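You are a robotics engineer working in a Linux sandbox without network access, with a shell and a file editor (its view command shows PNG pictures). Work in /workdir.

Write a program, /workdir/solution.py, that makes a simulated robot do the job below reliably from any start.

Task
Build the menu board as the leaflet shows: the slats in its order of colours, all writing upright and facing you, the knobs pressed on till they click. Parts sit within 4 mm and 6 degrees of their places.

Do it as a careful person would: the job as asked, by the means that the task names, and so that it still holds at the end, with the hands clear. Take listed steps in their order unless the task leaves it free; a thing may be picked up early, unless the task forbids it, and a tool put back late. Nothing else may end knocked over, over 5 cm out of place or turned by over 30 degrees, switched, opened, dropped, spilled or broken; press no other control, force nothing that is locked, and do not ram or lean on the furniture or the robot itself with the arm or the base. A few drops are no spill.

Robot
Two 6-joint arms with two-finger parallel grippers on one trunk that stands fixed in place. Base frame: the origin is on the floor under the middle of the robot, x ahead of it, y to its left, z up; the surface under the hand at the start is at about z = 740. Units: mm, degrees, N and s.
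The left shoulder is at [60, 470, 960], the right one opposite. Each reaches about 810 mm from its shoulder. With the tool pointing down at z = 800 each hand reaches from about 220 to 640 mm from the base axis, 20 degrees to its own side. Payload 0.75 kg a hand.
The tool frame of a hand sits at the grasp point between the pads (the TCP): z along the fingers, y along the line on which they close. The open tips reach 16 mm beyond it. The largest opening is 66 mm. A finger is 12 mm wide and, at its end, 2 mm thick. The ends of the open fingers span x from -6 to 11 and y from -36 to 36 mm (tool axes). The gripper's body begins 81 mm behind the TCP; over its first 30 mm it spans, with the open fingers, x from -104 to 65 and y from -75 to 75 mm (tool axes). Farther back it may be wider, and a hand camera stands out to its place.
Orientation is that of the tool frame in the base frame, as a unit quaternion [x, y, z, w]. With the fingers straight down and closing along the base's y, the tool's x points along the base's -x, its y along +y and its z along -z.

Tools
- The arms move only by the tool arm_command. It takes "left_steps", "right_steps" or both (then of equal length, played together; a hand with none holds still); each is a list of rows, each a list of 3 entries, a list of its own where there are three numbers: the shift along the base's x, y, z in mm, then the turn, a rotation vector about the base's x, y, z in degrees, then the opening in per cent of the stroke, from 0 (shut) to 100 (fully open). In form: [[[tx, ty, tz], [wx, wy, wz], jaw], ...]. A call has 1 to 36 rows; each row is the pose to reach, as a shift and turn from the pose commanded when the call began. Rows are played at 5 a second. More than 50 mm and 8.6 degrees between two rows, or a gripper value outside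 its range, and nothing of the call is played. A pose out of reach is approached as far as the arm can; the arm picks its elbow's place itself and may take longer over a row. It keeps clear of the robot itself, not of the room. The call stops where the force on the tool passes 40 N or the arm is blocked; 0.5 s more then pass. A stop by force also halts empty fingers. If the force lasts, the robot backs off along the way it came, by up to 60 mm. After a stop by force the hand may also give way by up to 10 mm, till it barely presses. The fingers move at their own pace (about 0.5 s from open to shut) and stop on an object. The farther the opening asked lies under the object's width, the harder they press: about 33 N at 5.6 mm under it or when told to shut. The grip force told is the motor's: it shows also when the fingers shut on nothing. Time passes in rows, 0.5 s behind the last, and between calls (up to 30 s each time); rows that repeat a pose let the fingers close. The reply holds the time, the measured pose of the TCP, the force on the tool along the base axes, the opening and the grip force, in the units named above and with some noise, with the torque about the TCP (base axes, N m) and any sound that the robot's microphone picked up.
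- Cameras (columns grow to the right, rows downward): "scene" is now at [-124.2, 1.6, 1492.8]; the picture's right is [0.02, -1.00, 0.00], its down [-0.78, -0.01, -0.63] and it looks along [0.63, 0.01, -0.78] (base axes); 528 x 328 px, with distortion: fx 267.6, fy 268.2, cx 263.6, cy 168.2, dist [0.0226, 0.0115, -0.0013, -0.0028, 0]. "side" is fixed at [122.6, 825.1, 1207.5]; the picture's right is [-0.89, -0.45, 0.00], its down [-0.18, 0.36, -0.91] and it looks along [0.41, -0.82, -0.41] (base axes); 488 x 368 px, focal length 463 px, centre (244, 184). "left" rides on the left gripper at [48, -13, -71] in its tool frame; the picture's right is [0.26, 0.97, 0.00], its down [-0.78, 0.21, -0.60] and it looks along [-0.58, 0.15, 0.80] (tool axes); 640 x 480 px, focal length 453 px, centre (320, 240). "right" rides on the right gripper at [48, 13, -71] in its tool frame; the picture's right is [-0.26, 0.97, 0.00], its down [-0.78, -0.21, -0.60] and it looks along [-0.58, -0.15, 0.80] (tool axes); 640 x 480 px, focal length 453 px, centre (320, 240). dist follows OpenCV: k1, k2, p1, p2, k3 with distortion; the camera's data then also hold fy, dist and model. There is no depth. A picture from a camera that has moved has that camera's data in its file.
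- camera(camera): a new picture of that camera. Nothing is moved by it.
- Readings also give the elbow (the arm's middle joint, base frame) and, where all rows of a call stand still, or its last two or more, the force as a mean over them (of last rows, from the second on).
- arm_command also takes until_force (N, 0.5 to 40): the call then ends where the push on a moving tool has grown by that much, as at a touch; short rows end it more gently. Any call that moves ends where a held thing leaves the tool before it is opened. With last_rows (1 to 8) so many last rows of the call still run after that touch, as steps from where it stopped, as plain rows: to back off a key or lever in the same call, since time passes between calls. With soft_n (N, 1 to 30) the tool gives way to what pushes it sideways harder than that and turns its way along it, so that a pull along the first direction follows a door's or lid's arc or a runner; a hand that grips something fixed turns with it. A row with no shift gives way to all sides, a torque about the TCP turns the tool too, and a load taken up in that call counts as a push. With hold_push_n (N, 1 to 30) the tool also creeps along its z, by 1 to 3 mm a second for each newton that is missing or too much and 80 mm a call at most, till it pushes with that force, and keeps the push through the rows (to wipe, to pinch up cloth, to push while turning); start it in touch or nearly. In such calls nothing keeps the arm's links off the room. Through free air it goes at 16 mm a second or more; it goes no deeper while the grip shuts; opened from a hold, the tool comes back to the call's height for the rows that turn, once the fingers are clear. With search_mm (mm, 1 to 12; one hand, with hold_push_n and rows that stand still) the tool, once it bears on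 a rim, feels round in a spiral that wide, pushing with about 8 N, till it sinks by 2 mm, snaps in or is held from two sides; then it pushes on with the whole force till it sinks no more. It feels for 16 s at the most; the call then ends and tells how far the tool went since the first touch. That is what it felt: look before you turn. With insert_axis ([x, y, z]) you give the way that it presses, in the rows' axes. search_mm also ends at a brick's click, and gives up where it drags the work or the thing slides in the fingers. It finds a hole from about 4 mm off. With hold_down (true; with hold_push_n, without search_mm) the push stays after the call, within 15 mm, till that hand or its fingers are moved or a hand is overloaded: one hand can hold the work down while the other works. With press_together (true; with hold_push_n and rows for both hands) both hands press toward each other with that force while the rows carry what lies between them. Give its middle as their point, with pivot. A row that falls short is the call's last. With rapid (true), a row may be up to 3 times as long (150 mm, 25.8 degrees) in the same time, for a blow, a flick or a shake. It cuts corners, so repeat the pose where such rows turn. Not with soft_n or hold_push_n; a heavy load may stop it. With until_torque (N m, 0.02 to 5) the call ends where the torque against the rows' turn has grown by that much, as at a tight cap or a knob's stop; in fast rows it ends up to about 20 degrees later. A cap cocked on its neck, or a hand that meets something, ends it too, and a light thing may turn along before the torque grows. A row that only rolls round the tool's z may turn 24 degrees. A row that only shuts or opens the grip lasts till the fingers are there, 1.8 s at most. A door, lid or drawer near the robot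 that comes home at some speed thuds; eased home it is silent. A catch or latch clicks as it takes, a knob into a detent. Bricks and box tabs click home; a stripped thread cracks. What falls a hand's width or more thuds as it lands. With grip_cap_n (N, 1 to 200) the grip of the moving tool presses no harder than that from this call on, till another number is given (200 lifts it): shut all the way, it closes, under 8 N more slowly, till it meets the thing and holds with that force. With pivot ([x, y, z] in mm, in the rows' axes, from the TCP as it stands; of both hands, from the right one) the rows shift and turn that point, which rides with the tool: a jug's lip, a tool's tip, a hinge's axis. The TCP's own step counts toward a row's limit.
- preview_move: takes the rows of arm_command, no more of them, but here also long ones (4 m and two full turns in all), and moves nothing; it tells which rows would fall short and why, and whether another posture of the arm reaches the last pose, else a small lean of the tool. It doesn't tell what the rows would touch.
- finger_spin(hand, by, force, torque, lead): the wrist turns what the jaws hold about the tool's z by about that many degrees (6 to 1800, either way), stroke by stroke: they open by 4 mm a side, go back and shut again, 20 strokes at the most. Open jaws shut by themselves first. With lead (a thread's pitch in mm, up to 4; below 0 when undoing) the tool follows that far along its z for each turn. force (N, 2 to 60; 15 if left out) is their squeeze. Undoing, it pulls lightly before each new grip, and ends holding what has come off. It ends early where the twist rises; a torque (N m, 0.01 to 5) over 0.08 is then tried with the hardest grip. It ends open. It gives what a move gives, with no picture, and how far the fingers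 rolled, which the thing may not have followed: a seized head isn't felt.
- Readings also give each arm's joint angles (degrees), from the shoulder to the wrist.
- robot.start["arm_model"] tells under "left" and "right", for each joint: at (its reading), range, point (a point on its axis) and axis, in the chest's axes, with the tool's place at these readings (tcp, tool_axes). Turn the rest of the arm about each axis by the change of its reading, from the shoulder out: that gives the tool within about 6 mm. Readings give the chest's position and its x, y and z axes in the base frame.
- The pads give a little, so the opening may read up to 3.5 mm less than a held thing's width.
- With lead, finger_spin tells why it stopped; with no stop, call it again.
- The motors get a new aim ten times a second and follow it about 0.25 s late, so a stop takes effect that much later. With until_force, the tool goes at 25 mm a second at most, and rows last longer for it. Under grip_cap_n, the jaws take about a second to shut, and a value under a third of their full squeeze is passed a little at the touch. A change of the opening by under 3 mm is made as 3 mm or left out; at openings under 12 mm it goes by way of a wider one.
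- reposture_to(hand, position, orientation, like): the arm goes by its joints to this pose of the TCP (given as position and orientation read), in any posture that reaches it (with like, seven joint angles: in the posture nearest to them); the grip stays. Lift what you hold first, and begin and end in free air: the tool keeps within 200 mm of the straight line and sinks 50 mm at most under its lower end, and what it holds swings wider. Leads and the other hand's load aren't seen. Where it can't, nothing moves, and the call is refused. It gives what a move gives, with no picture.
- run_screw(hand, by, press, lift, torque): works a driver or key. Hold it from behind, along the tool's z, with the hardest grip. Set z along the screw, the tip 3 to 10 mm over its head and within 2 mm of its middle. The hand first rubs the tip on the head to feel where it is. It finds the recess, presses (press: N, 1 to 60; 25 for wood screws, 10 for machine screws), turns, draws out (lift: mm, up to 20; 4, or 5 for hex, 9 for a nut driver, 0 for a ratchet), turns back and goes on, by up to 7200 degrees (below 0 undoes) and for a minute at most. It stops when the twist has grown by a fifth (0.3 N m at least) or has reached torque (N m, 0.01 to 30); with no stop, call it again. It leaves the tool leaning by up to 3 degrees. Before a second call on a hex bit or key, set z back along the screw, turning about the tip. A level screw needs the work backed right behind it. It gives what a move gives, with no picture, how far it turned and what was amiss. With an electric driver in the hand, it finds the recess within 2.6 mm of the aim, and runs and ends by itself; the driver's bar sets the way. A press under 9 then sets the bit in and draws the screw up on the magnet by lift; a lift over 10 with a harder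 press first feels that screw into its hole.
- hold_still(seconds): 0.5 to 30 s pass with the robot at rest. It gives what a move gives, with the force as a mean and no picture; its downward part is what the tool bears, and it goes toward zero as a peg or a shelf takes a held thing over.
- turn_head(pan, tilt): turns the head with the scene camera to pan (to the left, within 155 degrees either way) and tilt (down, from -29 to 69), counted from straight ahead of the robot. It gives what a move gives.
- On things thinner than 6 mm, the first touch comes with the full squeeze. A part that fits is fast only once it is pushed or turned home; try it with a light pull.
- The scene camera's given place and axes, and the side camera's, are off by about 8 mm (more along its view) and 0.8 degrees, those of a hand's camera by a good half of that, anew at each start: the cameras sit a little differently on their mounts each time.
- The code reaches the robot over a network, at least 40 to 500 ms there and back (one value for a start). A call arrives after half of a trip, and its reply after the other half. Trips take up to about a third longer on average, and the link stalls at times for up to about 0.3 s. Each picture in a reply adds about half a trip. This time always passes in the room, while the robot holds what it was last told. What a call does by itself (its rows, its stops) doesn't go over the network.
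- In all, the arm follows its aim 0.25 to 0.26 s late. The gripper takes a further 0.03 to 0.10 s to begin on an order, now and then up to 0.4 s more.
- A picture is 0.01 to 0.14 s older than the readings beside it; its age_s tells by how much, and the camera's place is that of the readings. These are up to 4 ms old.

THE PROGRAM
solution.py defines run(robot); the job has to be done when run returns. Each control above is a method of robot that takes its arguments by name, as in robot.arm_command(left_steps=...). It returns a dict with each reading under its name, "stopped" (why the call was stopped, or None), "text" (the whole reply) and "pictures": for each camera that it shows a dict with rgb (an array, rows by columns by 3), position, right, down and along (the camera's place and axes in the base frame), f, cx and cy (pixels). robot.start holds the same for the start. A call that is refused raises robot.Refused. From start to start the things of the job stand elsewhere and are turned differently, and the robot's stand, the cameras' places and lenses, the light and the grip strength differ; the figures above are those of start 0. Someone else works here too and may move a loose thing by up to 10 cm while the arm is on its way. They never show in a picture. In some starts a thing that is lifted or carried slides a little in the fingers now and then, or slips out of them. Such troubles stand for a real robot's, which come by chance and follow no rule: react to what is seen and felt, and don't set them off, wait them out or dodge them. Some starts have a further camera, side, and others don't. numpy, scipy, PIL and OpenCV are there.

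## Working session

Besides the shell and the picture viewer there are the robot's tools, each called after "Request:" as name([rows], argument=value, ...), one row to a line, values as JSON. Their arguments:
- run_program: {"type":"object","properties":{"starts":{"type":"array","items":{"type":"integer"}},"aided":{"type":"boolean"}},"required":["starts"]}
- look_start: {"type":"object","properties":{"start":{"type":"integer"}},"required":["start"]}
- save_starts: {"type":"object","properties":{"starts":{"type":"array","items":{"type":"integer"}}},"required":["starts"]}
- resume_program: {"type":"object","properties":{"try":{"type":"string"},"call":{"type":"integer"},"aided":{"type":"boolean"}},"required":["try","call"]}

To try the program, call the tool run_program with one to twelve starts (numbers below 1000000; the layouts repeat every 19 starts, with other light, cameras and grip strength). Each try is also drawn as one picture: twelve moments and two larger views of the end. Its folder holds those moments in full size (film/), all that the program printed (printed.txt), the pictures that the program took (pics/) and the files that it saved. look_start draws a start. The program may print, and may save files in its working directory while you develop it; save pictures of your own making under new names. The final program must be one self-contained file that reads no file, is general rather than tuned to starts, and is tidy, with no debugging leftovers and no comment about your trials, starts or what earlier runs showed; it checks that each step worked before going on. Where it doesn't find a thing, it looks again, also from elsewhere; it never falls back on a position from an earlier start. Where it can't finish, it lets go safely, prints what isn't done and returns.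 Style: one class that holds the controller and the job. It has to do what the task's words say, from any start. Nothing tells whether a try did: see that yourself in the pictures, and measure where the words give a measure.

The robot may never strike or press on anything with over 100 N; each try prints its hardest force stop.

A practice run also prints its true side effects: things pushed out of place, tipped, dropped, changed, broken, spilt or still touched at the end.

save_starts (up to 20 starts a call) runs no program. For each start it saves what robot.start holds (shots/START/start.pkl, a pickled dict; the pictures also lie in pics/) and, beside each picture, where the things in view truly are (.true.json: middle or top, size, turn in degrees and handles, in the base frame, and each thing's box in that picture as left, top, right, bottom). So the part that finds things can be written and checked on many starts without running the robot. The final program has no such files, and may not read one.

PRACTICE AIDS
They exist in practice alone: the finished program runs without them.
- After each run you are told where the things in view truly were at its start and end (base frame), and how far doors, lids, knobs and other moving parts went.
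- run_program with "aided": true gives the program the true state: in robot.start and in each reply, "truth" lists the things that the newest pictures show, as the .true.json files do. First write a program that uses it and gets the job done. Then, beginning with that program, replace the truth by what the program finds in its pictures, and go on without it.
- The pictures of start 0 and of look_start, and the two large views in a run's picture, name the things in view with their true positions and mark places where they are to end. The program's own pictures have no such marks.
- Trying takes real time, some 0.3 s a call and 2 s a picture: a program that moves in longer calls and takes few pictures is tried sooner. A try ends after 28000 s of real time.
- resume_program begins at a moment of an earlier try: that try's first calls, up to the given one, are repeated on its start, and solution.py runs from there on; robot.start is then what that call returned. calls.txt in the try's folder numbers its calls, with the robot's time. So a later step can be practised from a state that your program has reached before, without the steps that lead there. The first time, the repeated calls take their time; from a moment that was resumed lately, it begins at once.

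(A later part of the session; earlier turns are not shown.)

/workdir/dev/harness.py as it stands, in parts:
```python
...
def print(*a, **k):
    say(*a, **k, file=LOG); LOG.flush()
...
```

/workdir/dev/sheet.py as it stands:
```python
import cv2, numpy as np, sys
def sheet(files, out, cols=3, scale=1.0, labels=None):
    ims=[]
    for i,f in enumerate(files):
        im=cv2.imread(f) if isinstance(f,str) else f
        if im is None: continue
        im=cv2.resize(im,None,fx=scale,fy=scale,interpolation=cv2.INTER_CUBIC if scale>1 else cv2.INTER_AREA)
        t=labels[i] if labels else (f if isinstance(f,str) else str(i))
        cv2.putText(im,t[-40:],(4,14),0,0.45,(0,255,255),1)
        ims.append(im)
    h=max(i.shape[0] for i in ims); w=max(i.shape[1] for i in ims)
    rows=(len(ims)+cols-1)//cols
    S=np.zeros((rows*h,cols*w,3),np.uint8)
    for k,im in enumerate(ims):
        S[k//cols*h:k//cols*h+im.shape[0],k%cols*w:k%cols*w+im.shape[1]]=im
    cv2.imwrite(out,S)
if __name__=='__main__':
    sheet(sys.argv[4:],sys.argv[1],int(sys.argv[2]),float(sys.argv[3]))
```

```bash
cd /workdir && cat src/f_foot.py; cat dev/harness.py; cat dev/e12.py; cat dev/build.py
```

```text
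    # ------------------------------------------------------------ the foot

    FLOOR = grid(range(0, 1000, 5), range(-700, 700, 5), TABLE + 10)
    FOOTPRINT = grid(np.linspace(-150, 150, 16), np.linspace(-45, 45, 6), 0)

    @staticmethod
    def least(room, points):
        """The least value of a map over FLOOR under each stack of points."""
        cells = ((points[..., :2] - (0, -700)) / 5).round().astype(int).clip(0, (199, 279))
        return room.reshape(200, 280)[cells[..., 0], cells[..., 1]].min(-1)

    def drags(self):
        """Yields ways to drag the foot to where it faces the robot, cheapest first, as lists of steps."""
        T, small = self.where(self.foot), [self.rail, *self.knobs]
        fixed = np.minimum(self.room_at(self.FLOOR, [thing for thing in self.things if thing not in (self.foot, *small)]), self.FLOOR[:, 0] - 180)
        maps = [fixed] + [self.room_at(self.FLOOR, [thing]) for thing in small]
        margins = [min(14, self.least(room, apply(T, self.FOOTPRINT)) - 1) for room in maps]
        pinches = [Record(hand=hand, end=end, grip=pads @ frame(np.negative(TIPS)), cost=9 + 2 * (pads[2, 2] > -0.999))
                   for hand in self.hands for end in (-1, 1) for pads in fan((140.35 * end, 0, 6.5), (90, -90), (-8, 0, 8))]
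        waves, seen = collections.defaultdict(dict), set()

        def queue(cost, before, pose, pinch):
            key = (pose[0] // 20, pose[1] // 20, round(pose[2] / (2.5 * DEG)) % 144, pinch)
            if key not in seen:
                waves[cost].setdefault(key, Record(pose=pose, pinch=pinch, before=before, swept=before.swept if before else (), paid=False))
        queue(0, None, (T[0, 3], T[1, 3], heading(T)), None)
        while waves:
            cost = min(waves)
            wave = collections.defaultdict(list)
            for key, step in waves.pop(cost).items():
                if key not in seen:
                    wave[step.pinch].append((key, step))
            for key, step in wave.pop("site", ()):
                seen.add(key)
                way = [step.before]
                while way[0].before:
                    way.insert(0, way[0].before)
                yield way
            for key, step in wave.pop(None, ()):
                seen.add(key)
                x, y, yaw = step.pose
                if abs(wrap(yaw + np.pi / 2)) < 3.5 * DEG and x > self.front + 10:
                    queue(cost + 1 + int(((x - 385) / (14 if x > 385 else 22)) ** 2 + (y / 20) ** 2), step, step.pose, "site")
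                for pinch in pinches:
                    queue(cost + pinch.cost, step, step.pose, pinch)
            for pinch, members in wave.items():
                seen.update(key for key, _ in members)
                poses, before = (np.array(values) for values in zip(*((step.pose, step.before.pose) for _, step in members)))
                frames = on_table(*poses.T, 15)
                points = np.concatenate([apply(frames, self.FOOTPRINT), apply(on_table(*(poses + before).T / 2, 15), self.FOOTPRINT)], 1)
                blocked = np.array([self.least(room, points) < margin for room, margin in zip(maps, margins)])
                q = self.joints(pinch.hand, frames @ pinch.grip)
                leap = np.abs(q - self.joints(pinch.hand, on_table(*before.T, 15) @ pinch.grip)).max(1)
                free = np.flatnonzero(~blocked[0] & (slack(q) > 5 * DEG) & (leap < 1) & (poses[:, 0] > self.front))
                for i in free[self.clearance(pinch.hand, q[free], 27, [self.foot, *small], alone=True) > 9] if len(free) else ():
                    step = members[i][1]
                    hit = tuple(thing for thing, touched in zip(small, blocked[1:, i]) if touched and thing not in step.swept)
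                    step.swept, then, yaw = step.swept + hit, cost + 1 + 12 * len(hit), step.pose[2]
                    spins = [round(yaw / (15 * DEG) + way) * 15 * DEG - yaw for way in (-0.6, 0.6)]
                    for drive, spin in ((-25, 0), (25, 0), (0, spins[0]), (0, spins[1])):
                        queue(then, step, wheeled(step.pose, pinch.end, drive, spin), pinch)
                    queue(then, step, step.pose, None)

    def track_foot(self, hand, held):
        """Looks where the pinched foot has got to."""
        T = self.where(hand.tool) @ inv(held)
        self.attach(self.foot, None, on_table(T[0, 3], T[1, 3], heading(T), 15), spread(0, 0))
        self.loosen(self.foot, spread((2, 2, 0.5), (0.3, 0.3, 3)), self.where(self.foot) @ frame(held[:3, 3]))
        if not self.saw(self.look(hand), self.foot) or hand.gap < 14:
            raise Failed("the foot doesn't follow the hand")

    def drag(self, way):
        """Pinches the wall between the foot's end and its hole, and goes along the way as far as this pinch does."""
        pinch = way[1].pinch
        hand, poses = pinch.hand, [step.pose for step in itertools.takewhile(lambda step: step.pinch, way[2:])]
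        self.close_on(hand, self.foot, pinch.grip, 19.3, 27)
        held = inv(self.where(self.foot)) @ self.where(hand.tool)

        def go(poses):
            tools = np.concatenate([self.where(hand.tool)[None], on_table(*np.transpose(poses), 15) @ held])
            self.follow(hand, self.joints(hand, np.vstack([between(a, b, np.arange(1, 7) / 6) for a, b in zip(tools, tools[1:])])), learn=False)
            self.track_foot(hand, held)
            print("   drag", np.array(poses[-1]) / (1, 1, DEG), show(self.where(self.foot)), self.reading[hand.name + "_ft_force"])
        for first in range(0, len(poses), 4):
            go(poses[first:first + 4])
        aim = poses[-1]
        for _ in range(3):
            miss = wrap(poses[-1][2] - heading(self.where(self.foot)))
            if 1.4 * DEG < abs(miss) < 12 * DEG:
                aim = wheeled(aim, pinch.end, 0, miss)
                go([aim])
        self.glide(hand, self.where(self.foot) @ held, learn=False)
        self.set_gap(hand, 27)
        self.glide(hand, frame(50 * Z) @ self.where(hand.tool), learn=False)
        self.loosen(self.foot, spread((1.5, 1.5, 0), (0, 0, 1)))
        if not self.sight(self.foot, hand):
            raise Failed("the foot isn't where it was left")

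    # ------------------------------------------------------------ the job

    def steps(self):
        """For each part in the leaflet's order: the things that will do, and the frames on the foot that they may take."""
        steps = [(self.posts, frame((x, 0, 88)) @ turn(Z, (0, np.pi))) for x in HOLES]
        for (level, paint), (kind, x) in itertools.product(enumerate(self.order), (("dish", -39.5), ("price", 84.5))):
            steps.append(([slat for slat in self.slats if (slat.kind, slat.paint) == (kind, paint)], frame([(x, 0, 31 + 32 * level)])))
        return steps + [([self.rail], frame([(0, 0, 157)]))] + [(self.knobs, frame((x, 0, 183)) @ turn(Z, np.arange(8) * np.pi / 4)) for x in HOLES]

    def way_to_fit(self, things, places, spare=3.5):
        """The best plan, or None, to fit one of these things."""
        entry = RIM[things[0].kind] - BOTTOM[things[0].kind] - places[0, 2, 3]
        plans = (self.way_to_move(thing, self.where(self.foot) @ places, entry, spare) for thing in things if thing.parent is not self.foot)
        return min(filter(None, plans), key=lambda plan: plan.cost, default=None)

    @contextlib.contextmanager
    def in_thought(self):
        """What is rearranged within this is put back afterwards."""
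        x, P, places = self.x.copy(), self.P.copy(), [(thing, thing.parent, thing.pose) for thing in self.things]
        try:
            yield
        finally:
            self.x, self.P = x, P
            for thing, parent, pose in places:
                thing.parent, thing.pose = parent, pose

    def rehearse(self, site, only=None):
        """The parts that couldn't be fitted with the foot at `site`; with `only`, no other part is tried."""
        stuck = []
        with self.in_thought():
            self.attach(self.foot, None, on_table(*site, 15), spread(0, 0))
            for things, places in self.steps()[len(self.fitted):]:
                if only in things:
                    return [] if self.way_to_fit([only], places) else [only]
                plan = None if only else self.way_to_fit(things, places)
                thing = plan.thing if plan else next(thing for thing in things if thing.parent is not self.foot)
                stuck += [] if plan else [thing]
                self.attach(thing, self.foot, places[0], spread(0, 0))
        return stuck

    def way_to_clear(self, thing, way):
        """A plan, or None, to lay a part off the foot's way, on a spot from which it can be fitted later."""
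        x, y = self.FLOOR.T[:2]
        room = np.minimum(self.room_at(self.FLOOR, [other for other in self.things if other is not thing]), np.minimum(x - self.front, 520 - np.abs(y)) + 18)
        with self.in_thought():
            for step in way:
                self.attach(self.foot, None, on_table(*step.pose, 15), spread(0, 0))
                room = np.minimum(room, self.room_at(self.FLOOR, [self.foot]) - 10)
        long = thing is self.rail
        spots = np.array(list(itertools.product(range(230, 620, 15), range(-510, 511, 15), np.arange(0, 360, 15 if long else 360) * DEG)))
        frames = on_table(*spots.T, STANDS[thing.kind])
        room = self.least(room, apply(frames, grid(range(-140, 141, 20), (-14, 14), 0) if long else grid((-11, 11), (-11, 11), 0)))
        reach = cdist(spots[:, :2], [hand.shoulder[:2, 3] for hand in self.hands]).min(1)
        far = np.linalg.norm(spots[:, :2] - self.where(thing)[:2, 3], axis=1)
        cost = np.where(room > 16, np.abs(reach - 400) / 8 + far / 30 - np.minimum(room, 45), np.inf)
        for _ in range(60):
            k = cost.argmin()
            if np.isinf(cost[k]):
                break
            cost[(np.linalg.norm(spots[:, :2] - spots[k, :2], axis=1) < 40) & (np.abs(wrap(spots[:, 2] - spots[k, 2])) < 20 * DEG)] = np.inf
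            plan = self.way_to_move(thing, frames[k] @ turn(Z, np.arange(1 if long else 8) * np.pi / 4), 0, 2)
            with self.in_thought():
                self.attach(thing, None, frames[k], spread(0, 0))
                if plan and not self.rehearse(way[-1].pose, thing):
                    return plan
        return None

    def next_move(self):
        """What brings the foot nearer to a site where the board can be built: an action with its plan, or None once it is there."""
        for way in itertools.islice(self.drags(), 25):
            stuck = self.rehearse(way[-1].pose)
            in_way = list(dict.fromkeys([*way[-1].swept, *stuck]))
            print("  way", len(way), np.array(way[-1].pose) / (1, 1, DEG), "strokes", sum(not s.pinch for s in way) - 1, [t.kind for t in way[-1].swept], [t.kind for t in stuck])
            if not in_way:
                return (self.drag, way) if len(way) > 1 else None
            if all(thing.kind in ("rail", "knob") for thing in in_way):
                plan = next(filter(None, (self.way_to_clear(thing, way) for thing in in_way)), None)
                if plan:
                    return self.lay_aside, plan
        raise Failed("no site for the foot")

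    def advance(self):
        """Does the next thing that the job needs; tells whether there was one."""
        move = None if self.fitted else self.next_move()
        if move:
            move[0](move[1])
        elif self.fitted and self.fitted[-1] in self.knobs and self.fitted[-1] not in self.clicked:
            self.press(self.fitted[-1])
        elif len(self.fitted) < len(self.steps()):
            things, places = self.steps()[len(self.fitted)]
            plan = self.way_to_fit(things, places, 1)
            if not plan:
                raise Failed(f"no way to fit the {things[0].kind}")
            self.fit(plan)
        else:
            return False
        return True


# ================================================================= development harness
import json, pickle, time, sys, os
LOG = open('log.txt', 'w') if __name__ != 'offline' else sys.stdout
say = print
def print(*a, **k):
    say(*a, **k, file=LOG); LOG.flush()
import types
sys.modules['sol'] = types.ModuleType('sol'); sys.modules['sol'].Record = Record; Record.__module__ = 'sol'
np.set_printoptions(precision=2, suppress=True, linewidth=200)


class Spy:
    def __init__(self, robot):
        self._r = robot; self.start = robot.start; self.Refused = robot.Refused; self.n = 0; self.truth = {}; self.last = robot.start

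    def __getattr__(self, name):
        f = getattr(self._r, name)
        def call(**k):
            self.n += 1
            r = f(**k)
            if name != 'camera': self.last = r
            if r.get('truth') is not None and name == 'camera': self.truth = r['truth']
            extra = [l for l in r['text'].split('\n') if not l.startswith(('t:', 'left_', 'right_', 'chest', 'head pan', 'truth')) and l.strip() and 'allow a turn' not in l and 'every row is' not in l]
            if extra and name != 'camera': print('   [%d %s]' % (self.n, name), ' | '.join(extra)[:400])
            return r
        return call


def overlay(m, view, name):
    im = cv2.resize(np.uint8(view.rgb[:, :, ::-1]), None, fx=1 if view.hand else 2, fy=1 if view.hand else 2, interpolation=cv2.INTER_CUBIC)
    k = 1 if view.hand else 2
    things = m.things + view.fingers
    e = m.expected_edges(view, things, m.x)
    if len(e.owner):
        px = project(view, e.points)[0]; off = edge_offsets(view, e, px, np.full(len(px), 3.))
        for p, o in zip(px, off):
            q = ((p + .5) * k - .5) * 16
            cv2.circle(im, (int(q[0]), int(q[1])), 18, (0, 0, 255) if np.isnan(o) else (0, 255, 0) if abs(o) < 1.2 else (255, 0, 255), -1, cv2.LINE_AA, 4)
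    cv2.imwrite(name + '.jpg', im)


def from_truth(m, things):
    by = {}
    for t in things: by.setdefault(t['name'], []).append(t)
    T = lambda t: frame(t['centre'], rot(t['yaw'] * DEG * Z))
    flat = spread((3, 3, 0.1), (0.05, 0.05, 1.5))
    m.foot = m.add('foot', None, T(by['menu board foot'][0]), flat); m.rail = m.add('rail', None, T(by['top rail'][0]), flat)
    m.knobs = [m.add('knob', None, T(t), flat) for t in by['post knob']]
    m.posts = [m.add('post', None, T(t), flat) for t in by['grooved post']]
    m.slats = {(n, c): m.add(n, None, T(t), spread((3, 3, 0.2), (0.7, 0.1, 1.5)), c) for n in ('dish', 'price') for t, c in zip(by[n + ' slat'], (YELLOW, BLUE, RED, GREEN))}
    for n, k in (('dish rack', 'dish slat'), ('price rack', 'price slat'), ('post rack', 'grooved post')):
        c = np.mean([t['centre'] for t in by[k]], 0); c[2] = 740
        m.add(n, None, frame(c, rot(by[k][0]['yaw'] * DEG * Z)), flat)


def show(T):
    return '%s yaw %.1f tilt %.1f' % (T[:3, 3].round(1), heading(T) / DEG, np.arccos(np.clip(T[2, 2], -1, 1)) / DEG)



def checkpoint(m, name):
    d = {k: v for k, v in vars(m).items() if k != 'robot'}
    d['reading'] = {k: v for k, v in d['reading'].items() if k != 'pictures'}
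    pickle.dump((m.robot.n, d), open('ck_%s.pkl' % name, 'wb'))


def restore(r, path, cls=None):
    m = (cls or MenuBoard).__new__(cls or MenuBoard); r.n, d = pickle.load(open('/workdir/runs/' + path, 'rb')); vars(m).update(d); m.robot = r
    if not hasattr(m, 'fitted'): m.fitted = []; m.clicked = []; m.heard = ''; m.front = min(apply(m.where(t), corners_of(t.solids))[:, 0].min() for t in m.loose)
    return m


def corners(m, t):
    p = np.vstack([b.points for b in t.solids]); return apply(m.where(t), np.array(list(itertools.product(*zip(p.min(0), p.max(0))))))


def look(m, h, tag=''):
    v = m.picture(h); m.study(v); overlay(m, v, 'v%03d%s' % (m.robot.n, tag))
    print('  look', m.robot.n, h.name if h else 'scene', tag, [(t.kind, int(v.matched[t][0]), int(v.matched[t][1])) for t in m.things if v.matched.get(t, (0, 0))[1] > 9 and (not m.saw(v, t) or t.parent)])
    return v


def true_of(m, name, near=None):
    ts = [t for t in m.robot.truth if t['name'] == name]
    if near is not None: ts = sorted(ts, key=lambda t: np.linalg.norm(np.subtract(t['centre'], near)))[:1]
    return [(t['centre'], t['yaw'], t['tilt']) for t in ts]


def calibrate(m, n=6):
    for h in m.hands:
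        T = frame(m.read_pose(h)[:3, 3] + 20 * Z, m.read_pose(h)[:3, :3])
        m.take_reading(m.robot.reposture_to(hand=h.name, position=T[:3, 3].tolist(), orientation=Rotation.from_matrix(T[:3, :3]).as_quat().tolist())); h.command = T
        v = m.picture(h); m.match(v, [h.tool])
    for h in m.hands: m.travel(h, PARKED, 40)
    for h in m.hands:
        seen = []
        near = [t for t in m.things if t.kind in (('dish rack', 'foot', 'rail') if h is m.left else ('price rack', 'post rack', 'foot'))]
        for i in range(n):
            Q = m.viewpoints(h, corners(m, near[i % 3]), 330 if i < 3 else 250, 50 if i < 3 else 30, seen, 45)
            m.travel(h, Q[0], 45 if i < 3 else 25); seen.append(Q[0])
            v = m.picture(h)
            if i < 2: m.match(v, [h.tool])
            m.study(v)
        m.travel(h, PARKED)


NAMES={'foot':'menu board foot','rail':'top rail','knob':'post knob','post':'grooved post','dish':'dish slat','price':'price slat'}
def truth(m, t):
    T = m.where(t); c = [x for x in m.robot.truth if x['name'] == NAMES.get(t.kind)]
    if not c: return '(no truth)'
    c = min(c, key=lambda x: np.linalg.norm(x['centre'] - T[:3, 3])); return 'true %s yaw %.0f tilt %.0f' % (np.array(c['centre']), c['yaw'], c['tilt'])
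def wrap_method(name):
    def deco(f):
        old = getattr(MenuBoard, name); setattr(MenuBoard, name, lambda m, *a, **k: f(old, m, *a, **k))
    return deco
def instrument():
    @wrap_method('study')
    def _(old, m, v):
        old(m, v)
        if not hasattr(v, 'done'): v.done = 1
        overlay(m, v, 'v%04d' % m.robot.n)
        bad = ' '.join('!%s:%d/%d' % (t.kind, *v.matched[t][:2]) for t in m.things if v.matched.get(t, (0, 0))[1] > 14 and not m.saw(v, t))
        if bad: print('    look', m.robot.n, v.hand.name if v.hand else 'scene', bad)
        return v
    @wrap_method('feel_way')
    def _(old, m, h, goal, entry, aside):
        n = m.robot.n; ok = old(m, h, goal, entry, aside); b = frame(BOTTOM[h.load.kind] * Z)
        print('   feel', m.robot.n, ok, 'steps', m.robot.n - n, aside, (inv(goal @ b) @ m.where(h.load) @ b)[:3, 3] - (0, 0, entry), m.reading[h.name + '_ft_force']); return ok
    @wrap_method('check_load')
    def _(old, m, h):
        t = h.load; a = inv(m.where(h.tool)) @ m.where(t); old(m, h); d = frame(np.negative(PADS)) @ inv(m.where(h.tool)) @ m.where(t) @ inv(a) @ frame(PADS)
        if np.linalg.norm(d[:3, 3]) > 1.5 or np.linalg.norm(rotvec(d[:3, :3])) > 2 * DEG: print('   SLID', m.robot.n, t.kind, d[:3, 3], rotvec(d[:3, :3]) / DEG, 'gap', h.gap)
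    def step(old, m, p):
        t = p.thing if isinstance(p, Record) else m.foot
        print(old.__name__.upper(), t.kind, 'call', m.robot.n, 't %.0f' % m.reading['t'], *((p.hand.name, 'cost %.0f low %.0f' % (p.cost, p.low), 'grip', show(p.grip)) if hasattr(p, 'hand') else ()))
        try: old(m, p)
        finally: print('   est', show(m.where(t)), truth(m, t), '| foot', show(m.where(m.foot)), truth(m, m.foot))
    for name in ('fit', 'lay_aside', 'drag'): wrap_method(name)(step)
    @wrap_method('press')
    def _(old, m, t):
        print('PRESS call', m.robot.n); old(m, t)
    @wrap_method('advance')
    def _(old, m):
        checkpoint(m, '%04d' % m.robot.n); return old(m)
def run(robot):
    instrument();r=Spy(robot);m=MenuBoard(r);m.make_things()
    try:
        m.survey()
        while m.advance(): pass
        for h in m.hands: m.park(h)
        say('DONE')
    except Failed as e:
        say('FAILED',e,'at call',r.n,'fitted',len(m.fitted));print('FAILED',e);checkpoint(m,'fail')
        for c in('left','right'): r.camera(camera=c)
    r.camera(camera='scene')
import sys,glob
parts=sorted(glob.glob('/workdir/src/[a-y]_*.py'))
s=''.join(open(p).read() for p in parts)
if len(sys.argv)>1: s+=open('/workdir/dev/harness.py').read()+open(sys.argv[1]).read()
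else: s+=open('/workdir/src/z_run.py').read()
compile(s,'solution.py','exec')
open('/workdir/solution.py','w').write(s)
print(len(s.split('\n')),'lines')
```

```bash
cd /workdir && ls runs/027_start0 | head -20; ls runs/027_start0 | wc -l; tail -25 runs/027_start0/log.txt; echo ------; tail -14 runs/027_start17/log.txt; echo; tail -12 runs/027_start0/calls.txt | cut -c1-300; ls runs/027_start0/pics | tail -8; ls runs/027_start17/pics | tail -8
```

```text
calls.txt
ck_0053.pkl
ck_0075.pkl
ck_0098.pkl
ck_0134.pkl
ck_0156.pkl
ck_0190.pkl
ck_0230.pkl
ck_0280.pkl
ck_0314.pkl
ck_0350.pkl
ck_0382.pkl
ck_0417.pkl
ck_0453.pkl
ck_0489.pkl
ck_0525.pkl
ck_0560.pkl
ck_fail.pkl
film
film.png
144
    look 474 right !price rack:14/30
   feel 482 True steps 7 [0. 0.] [ 0.01  0.24 -3.66] [1.9, 0.9, 1.0]
    look 484 right !price rack:12/25 !price:1/15
    look 489 right !price rack:18/62 !price:0/16 !price:0/16
   est [421.1 -91.  851.3] yaw -89.0 tilt 0.1 true [416. -98. 849.] yaw -90 tilt 0 | foot [419.8  -6.3 756.4] yaw -89.0 tilt 0.1 true [416. -14. 755.] yaw -90 tilt 0
FIT dish call 489 t 878 left cost 1 low 0 grip [-4.7  0.  19.8] yaw -0.0 tilt 170.0
    look 506 left !dish:0/24
    look 510 left !dish:0/24
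   feel 518 True steps 7 [0. 0.] [-0.46  0.45 -5.34] [2.5, -3.2, 1.2]
    look 520 left !dish:0/23
    look 525 left !dish:1/21
   est [418.8  33.  883.4] yaw -89.0 tilt 0.1 true [416.  24. 881.] yaw -90 tilt 0 | foot [419.8  -6.3 756.4] yaw -89.0 tilt 0.1 true [416. -14. 755.] yaw -90 tilt 0
FIT price call 525 t 932 right cost 0 low 0 grip [ 3.   0.  20.5] yaw 180.0 tilt 180.0
    look 533 right !price rack:83/156
    look 539 right !price rack:36/170
    look 542 right !price rack:10/90
    look 546 right !price rack:15/65 !price:0/15
   feel 553 True steps 6 [0. 0.] [-0.17  0.01 -4.7 ] [2.4, 2.4, 1.1]
    look 555 right !price:5/16
    look 560 right !price rack:11/92
   est [421.1 -91.  883.3] yaw -89.0 tilt 0.1 true [417. -99. 881.] yaw -90 tilt 0 | foot [419.7  -6.3 756.4] yaw -89.0 tilt 0.1 true [416. -14. 755.] yaw -90 tilt 0
FIT rail call 560 t 986 left cost 14 low 0 grip [-0.6  0.  12.4] yaw 180.0 tilt 160.0
   [572 arm_command] stopped in row 5 (left hand): the held thing left the tool; the commanded pose is now the measured one
   est [471.5 468.6 797.8] yaw 0.5 tilt 0.6 true [473. 458. 753.] yaw -1 tilt 0 | foot [419.7  -6.3 756.4] yaw -89.0 tilt 0.1 true [416. -14. 755.] yaw -90 tilt 0
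FAILED the left arm was stopped: stopped in row 5 (left hand): the held thing left the tool; the commanded pose is now the measured one
------
GUESS knob [1.   0.96 0.92 0.89] [ 560. -446.] -94
GUESS knob [0.96 0.92 0.89 0.88] [410. -64.] -94
GUESS knob [0.92 0.89 0.88 0.88] [412.   2.] -94
COLOURS (2, 4, 1, 3) 2.0
COLOURS (3, 1, 4, 2) 0.0
ORDER (4, 3, 2, 1) 0.0
COLOURS (3, 1, 4, 2) 2.0
ORDER (1, 2, 3, 4) 1.27
    look 41 right !price rack:11/31
  way 26 [347.55  -0.02 270.  ] strokes 2 ['rail', 'knob', 'knob'] ['rail', 'knob']
LAY_ASIDE rail call 48 t 114 left cost 0 low 0 grip [ 3.  0. 12.] yaw 180.0 tilt 180.0
   [60 arm_command] stopped in row 5 (left hand): the held thing left the tool; the commanded pose is now the measured one
   est [312.8  32.8 794.9] yaw 91.2 tilt 0.5 true [317.  28. 753.] yaw 91 tilt 0 | foot [521.8   5.3 755.2] yaw 91.6 tilt 0.0 true [524.   3. 755.] yaw 91 tilt 0
FAILED the left arm was stopped: stopped in row 5 (left hand): the held thing left the tool; the commanded pose is now the measured one

564 996.9 s hold_still
565 997.2 s camera
566 999.1 s arm_command
567 1000.4 s hold_still
568 1000.7 s camera
569 1002.4 s arm_command
570 1003.6 s arm_command
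571 1005.4 s arm_command
572 1007.5 s arm_command
573 1007.8 s camera
574 1008.2 s camera
575 1008.6 s camera
619_left.json
619_left.png
624_left.json
624_left.png
625_right.json
625_right.png
626_scene.json
626_scene.png
071_left.json
071_left.png
076_left.json
076_left.png
077_right.json
077_right.png
078_scene.json
078_scene.png
```

```bash
cd /workdir && python3 dev/sheet.py /tmp/a.png 3 0.8 runs/027_start0/pics/619_left.png runs/027_start0/pics/624_left.png runs/027_start0/pics/626_scene.png runs/027_start17/pics/071_left.png runs/027_start17/pics/076_left.png runs/027_start17/pics/078_scene.png; grep -n "rail" runs/027_start*/log.txt | grep -v look | grep -v GUESS | cut -c1-170
```

```text
runs/027_start0/log.txt:22:  way 32 [400.63  -3.16 -90.  ] strokes 2 ['rail', 'knob'] ['rail']
runs/027_start0/log.txt:23:LAY_ASIDE rail call 53 t 143 left cost 0 low 0 grip [ 3.  0. 12.] yaw 180.0 tilt 180.0
runs/027_start0/log.txt:107:FIT rail call 560 t 986 left cost 14 low 0 grip [-0.6  0.  12.4] yaw 180.0 tilt 160.0
runs/027_start15/log.txt:20:  way 12 [382.7 -79.4 -90. ] strokes 2 [] ['rail']
runs/027_start15/log.txt:24:  way 12 [382.68 -79.35 -90.  ] strokes 2 [] ['rail']
runs/027_start17/log.txt:16:  way 26 [347.55  -0.02 270.  ] strokes 2 ['rail', 'knob', 'knob'] ['rail', 'knob']
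runs/027_start17/log.txt:17:LAY_ASIDE rail call 48 t 114 left cost 0 low 0 grip [ 3.  0. 12.] yaw 180.0 tilt 180.0
```

View /tmp/a.png

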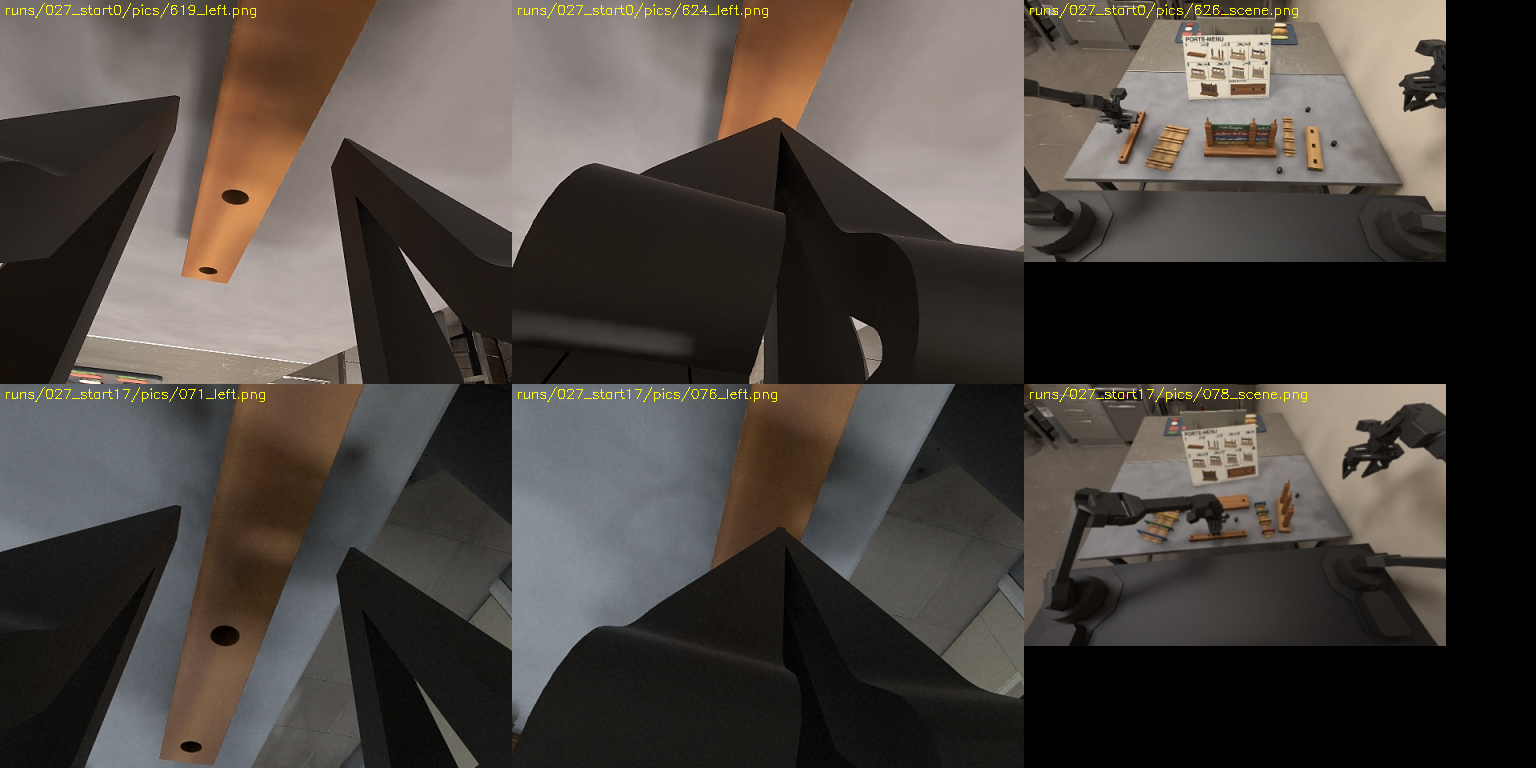

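```bash
cd /workdir && tail -12 runs/027_start2/log.txt | cut -c1-200; ls runs/027_start2/pics | tail -14; python3 - <<'E'
import cv2,glob,numpy as np
fs=sorted(glob.glob('runs/027_start2/pics/*t.png'))[-6:-1]
print(fs)
ims=[cv2.imread(f) for f in fs]
ims=[np.uint8(255*(i/255.)**0.6) for i in ims]
ov=sorted(glob.glob('runs/027_start2/v*.jpg'))[-1]
ims.append(cv2.imread(ov))
cv2.imwrite('/tmp/a.png',np.vstack([np.hstack(ims[:3]),np.hstack(ims[3:6])]))
E
```

```text
LAY_ASIDE knob call 52 t 132 right cost 0 low 0 grip [ 0.  3. 13.] yaw -90.0 tilt 180.0
    look 75 right !foot:19/47
   est [ 440.7 -331.2  753. ] yaw -0.0 tilt 0.0 true [ 436. -332.  753.] yaw 88 tilt 0 | foot [571.8 -55.3 755.1] yaw 65.1 tilt 0.1 true [567. -58. 755.] yaw 65 tilt 0
  way 31 [394.63 -11.76 -90.  ] strokes 2 ['knob', 'knob'] ['knob', 'knob']
LAY_ASIDE knob call 75 t 194 left cost 12 low 0 grip [-6.6 -3.8 10.2] yaw 30.0 tilt 150.0
    look 89 left !knob:17/46
   SLID 89 knob [-3.09  1.17  8.63] [ 0.02 -4.41  0.03] gap 21.2
    look 93 left !dish:9/15 !knob:27/50
    look 93 left !dish:9/15 !knob:25/49
    look 93 left !knob:22/48
   est [455.5 448.8 783.1] yaw 45.3 tilt 0.4 true [450. 443. 792.] yaw -23 tilt 4 | foot [571.9 -55.4 755.1] yaw 65.1 tilt 0.1 true [567. -58. 755.] yaw 65 tilt 0
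FAILED the knob isn't seen in the hand
102_left.json
102_left.png
106_left.json
106_left.png
112_left.json
112_left.png
117_left.json
117_left.png
118_left.json
118_left.png
119_right.json
119_right.png
120_scene.json
120_scene.png
['runs/027_start2/pics/102_left.png', 'runs/027_start2/pics/106_left.png', 'runs/027_start2/pics/112_left.png', 'runs/027_start2/pics/117_left.png', 'runs/027_start2/pics/118_left.png']
```

View /tmp/a.png

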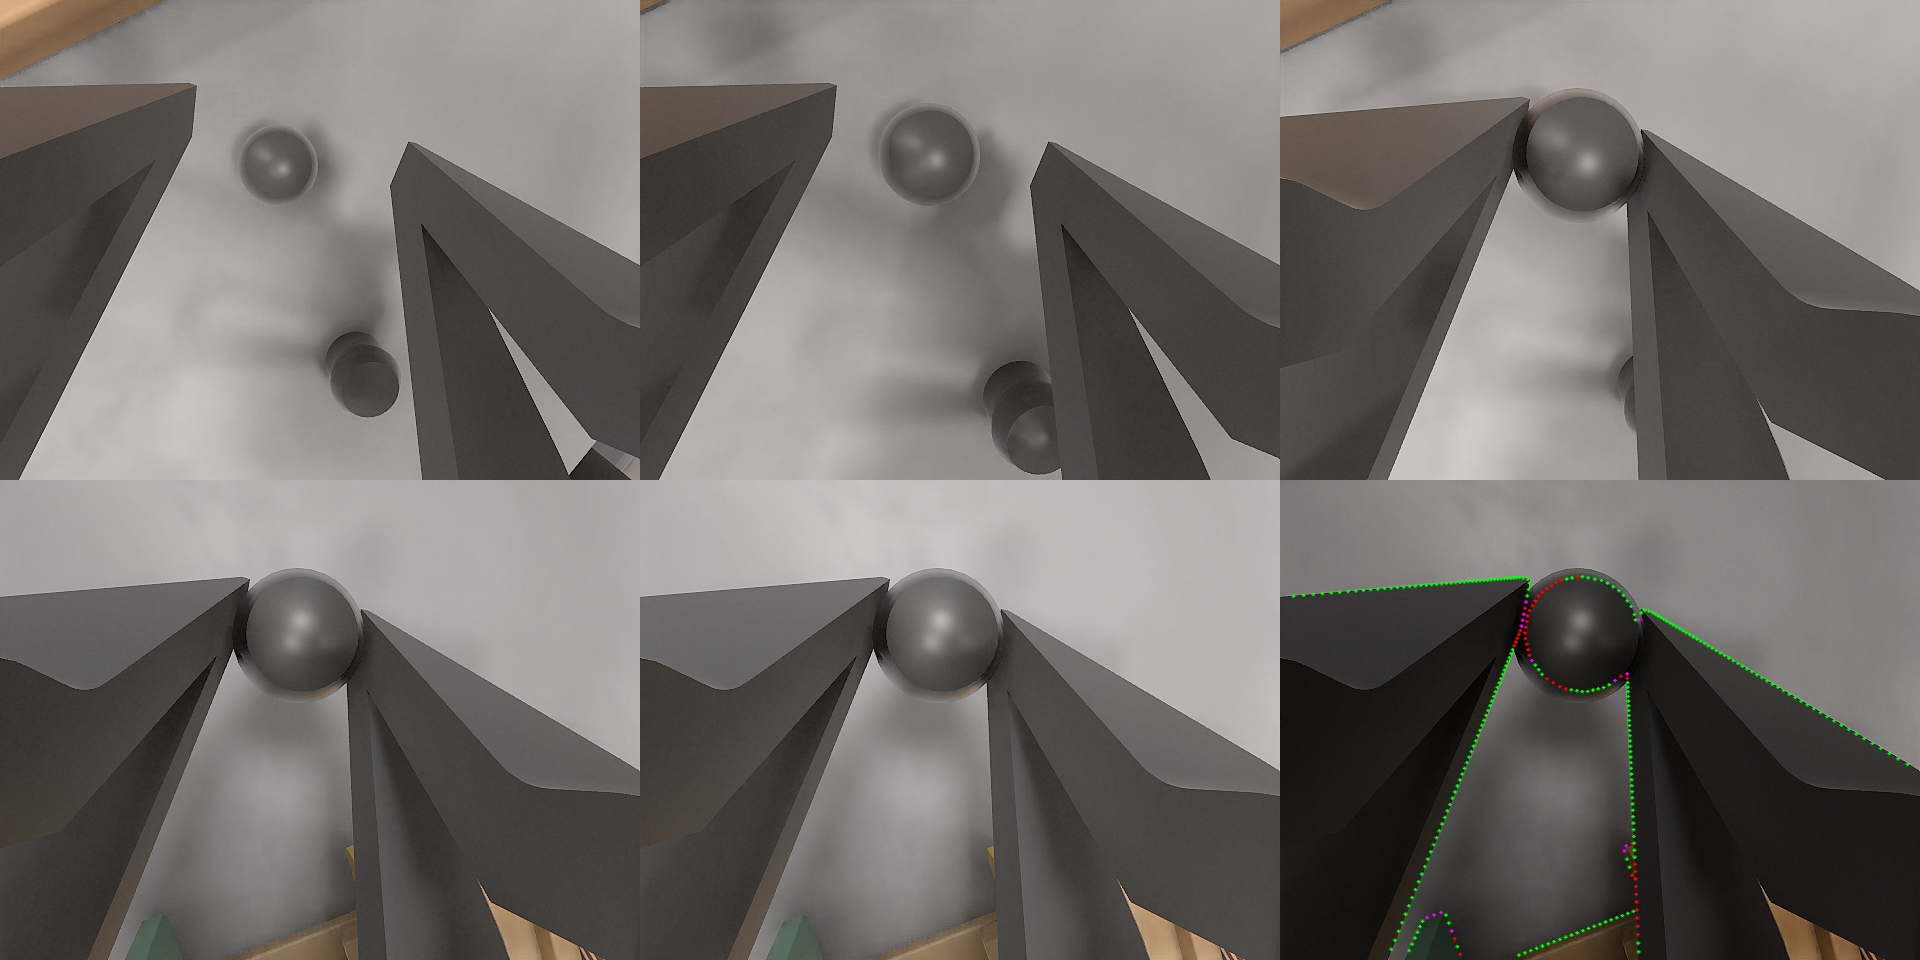

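```bash
cd /workdir && ls runs/027_start2/pics/*right.png | tail -12; python3 - <<'E'
import cv2,glob,numpy as np
fs=sorted(glob.glob('runs/027_start2/pics/*right.png'))[-7:-1]
ims=[cv2.imread(f)[30:290,170:470] for f in fs]
ov=sorted(glob.glob('runs/027_start2/v*.jpg'))[-10:-4];print(ov)
ims2=[cv2.imread(f)[30:290,170:470] for f in ov]
cv2.imwrite('/tmp/a.png',np.vstack([np.hstack(ims),np.hstack(ims2)]))
E
cat dev/t27.py dev/mock.py dev/t15.py
```

```text
runs/027_start2/pics/041_right.png
runs/027_start2/pics/045_right.png
runs/027_start2/pics/049_right.png
runs/027_start2/pics/054_right.png
runs/027_start2/pics/058_right.png
runs/027_start2/pics/063_right.png
runs/027_start2/pics/075_right.png
runs/027_start2/pics/079_right.png
runs/027_start2/pics/086_right.png
runs/027_start2/pics/089_right.png
runs/027_start2/pics/096_right.png
runs/027_start2/pics/119_right.png
['runs/027_start2/v0052.jpg', 'runs/027_start2/v0057.jpg', 'runs/027_start2/v0060.jpg', 'runs/027_start2/v0066.jpg', 'runs/027_start2/v0069.jpg', 'runs/027_start2/v0075.jpg']
exec(open('mock.py').read())
ims=[]
for s in map(int,sys.argv[2:]):
    m=load(s);print('LAYOUT',s,'front %.0f'%m.front);t0=time.time();im=draw(m,str(s))
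    try:
      for it in range(12):
        mv=m.next_move()
        if not mv: break
        f,p=mv
        if f.__name__=='drag':
            poses=[st.pose for st in itertools.takewhile(lambda st: st.pinch,p[2:])];print('   drag',p[1].pinch.hand.name,len(poses),np.array(poses[-1])/(1,1,DEG))
            for q in poses: poly(im,on_table(*q,15),m.foot.solids,(120,180,230))
            poly(im,on_table(*q,15),m.foot.solids,(0,60,140))
            m.attach(m.foot,None,on_table(*(np.array(poses[-1])+np.random.normal(0,1,3)*(2,2,.8*DEG)),15),spread(0,0))
        else:
            print('   aside',p.thing.kind,p.hand.name,'cost %.0f'%p.cost,show(p.goal),show(p.grip));m.attach(p.thing,None,p.goal,spread(0,0));poly(im,p.goal,p.thing.solids,(255,0,255))
    except Failed as e: print('FAILED',e)
    poly(im,m.where(m.foot),m.foot.solids,(0,0,255));ims.append(im);print('   time %.0f'%(time.time()-t0),flush=True)
    save(ims,sys.argv[1],5)
exec(open('/workdir/dev/t15.py').read())
def load(s): return restore(Fake(),'%s_start%d/ck_survey.pkl'%('025' if s<10 else '026',s))
K=0.36
def px(p): return (int((560-p[1])*K*16),int((880-p[0])*K*16))
def poly(im,T,solids,col,fill=False):
    c=apply(T,corners_of(solids));h=cv2.convexHull(np.array([px(p) for p in c]))
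    cv2.fillPoly(im,[h],col,cv2.LINE_AA,4) if fill else cv2.polylines(im,[h],True,col,1,cv2.LINE_AA,4)
def draw(m,title=''):
    im=np.full((int(720*K),int(1160*K),3),245,np.uint8)
    for h in m.hands: cv2.circle(im,px(h.shoulder[:3,3]),int(590*K*16),(200,200,200),1,cv2.LINE_AA,4)
    for t in m.things:
        col={'foot':(60,140,200),'rail':(0,160,0),'knob':(0,0,0),'leaflet':(220,200,200),'post':(0,0,200),'dish':(200,0,0),'price':(200,0,0)}.get(t.kind,(160,160,160))
        poly(im,m.where(t),t.solids,col,True)
        if t.kind in('foot','rail'): cv2.circle(im,px(apply(m.where(t),[(45,0,0)])[0]),32,(255,255,255),-1,cv2.LINE_AA,4)
    cv2.putText(im,title,(4,14),0,.45,(0,0,0));cv2.rectangle(im,(0,0),im.shape[1::-1],(0,0,0))
    return im
def save(ims,name,cols=4):
    ims=ims+[np.zeros_like(ims[0])]*(-len(ims)%cols);cv2.imwrite(name,np.vstack([np.hstack(ims[i:i+cols]) for i in range(0,len(ims),cols)]))
import pickle,numpy as np,sys,glob,json,cv2
src=''.join(open(p).read() for p in sorted(glob.glob('/workdir/src/[a-y]_*.py')))+open('/workdir/dev/harness.py').read()
__name__='offline';exec(src)
class Fake:
    n=0
    def camera(self,camera):
        d=json.load(open(self.file+'.json'));d['rgb']=cv2.imread(self.file+'.png')[:,:,::-1];return {'pictures':{camera:d}}
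def shot(m,h,file):
    m.robot.file=file;d=json.load(open(file+'.json'))
    told=frame(d["position"], Rotation.from_matrix(np.column_stack([d["right"], d["down"], d["along"]])).as_matrix())
    T=told@inv(h.camera.pose);m.reading[h.name+'_position']=T[:3,3];m.reading[h.name+'_orientation']=Rotation.from_matrix(T[:3,:3]).as_quat()
    return m.picture(h)
def residuals(m,v,t):
    e=m.expected_edges(v,[t],m.x);px=project(v,e.points)[0];o=edge_offsets(v,e,px,np.full(len(px),4.))
    key=np.round(np.arctan2(e.normal[:,1],e.normal[:,0])/DEG/30).astype(int)*1000+e.solid
    for k in np.unique(key):
        s=key==k
        if s.sum()>2 and np.isfinite(o[s]).any(): print('  ',t.kind,'solid',e.solid[s][0],'n',s.sum(),'local',e.local[s].mean(0).round(),'depth %.0f'%e.depth[s].mean(),'off med %.2f sd %.2f'%(np.nanmedian(o[s]),np.nanstd(o[s])))
```

View /tmp/a.png

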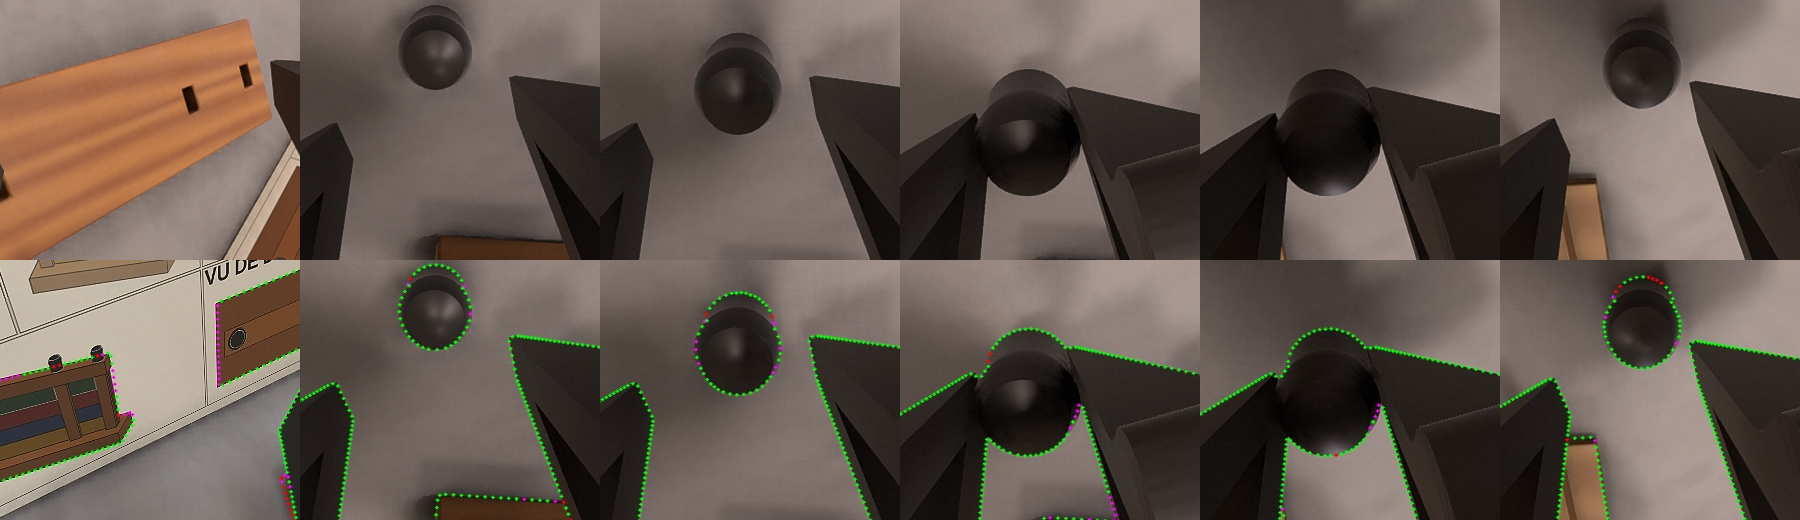

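```bash
cd /workdir && cp -r src /tmp/src_027 && grep -h "^   \[" runs/02[0-7]*/log.txt runs/0[01]*/printed.txt runs/020*/printed.txt 2>/dev/null | sed 's/^ *\[[0-9]* //; s/[0-9.-]\+/N/g' | cut -c1-230 | sort | uniq -c | sort -rn | head -30
```

```text
    102 arm_command] right joints allow a turn about the tool's z of: [N, N]
     32 arm_command] left joints allow a turn about the tool's z of: [N, N]
      2 preview_move] right hand would fall short: row N (row N: the arm is stretched; short by N mm and N degrees; no clear posture reaches the last pose from here)
      2 preview_move] every row is in reach
      2 arm_command] stopped in row N (left hand): the held thing left the tool; the commanded pose is now the measured one
      1 arm_command] stops so far: N, the hardest at N N | stopped in row N (right hand): the force on the tool passed its limit at N N (the readings are from after the stop); the commanded pose is now the measured one
      1 arm_command] heard: snap
```

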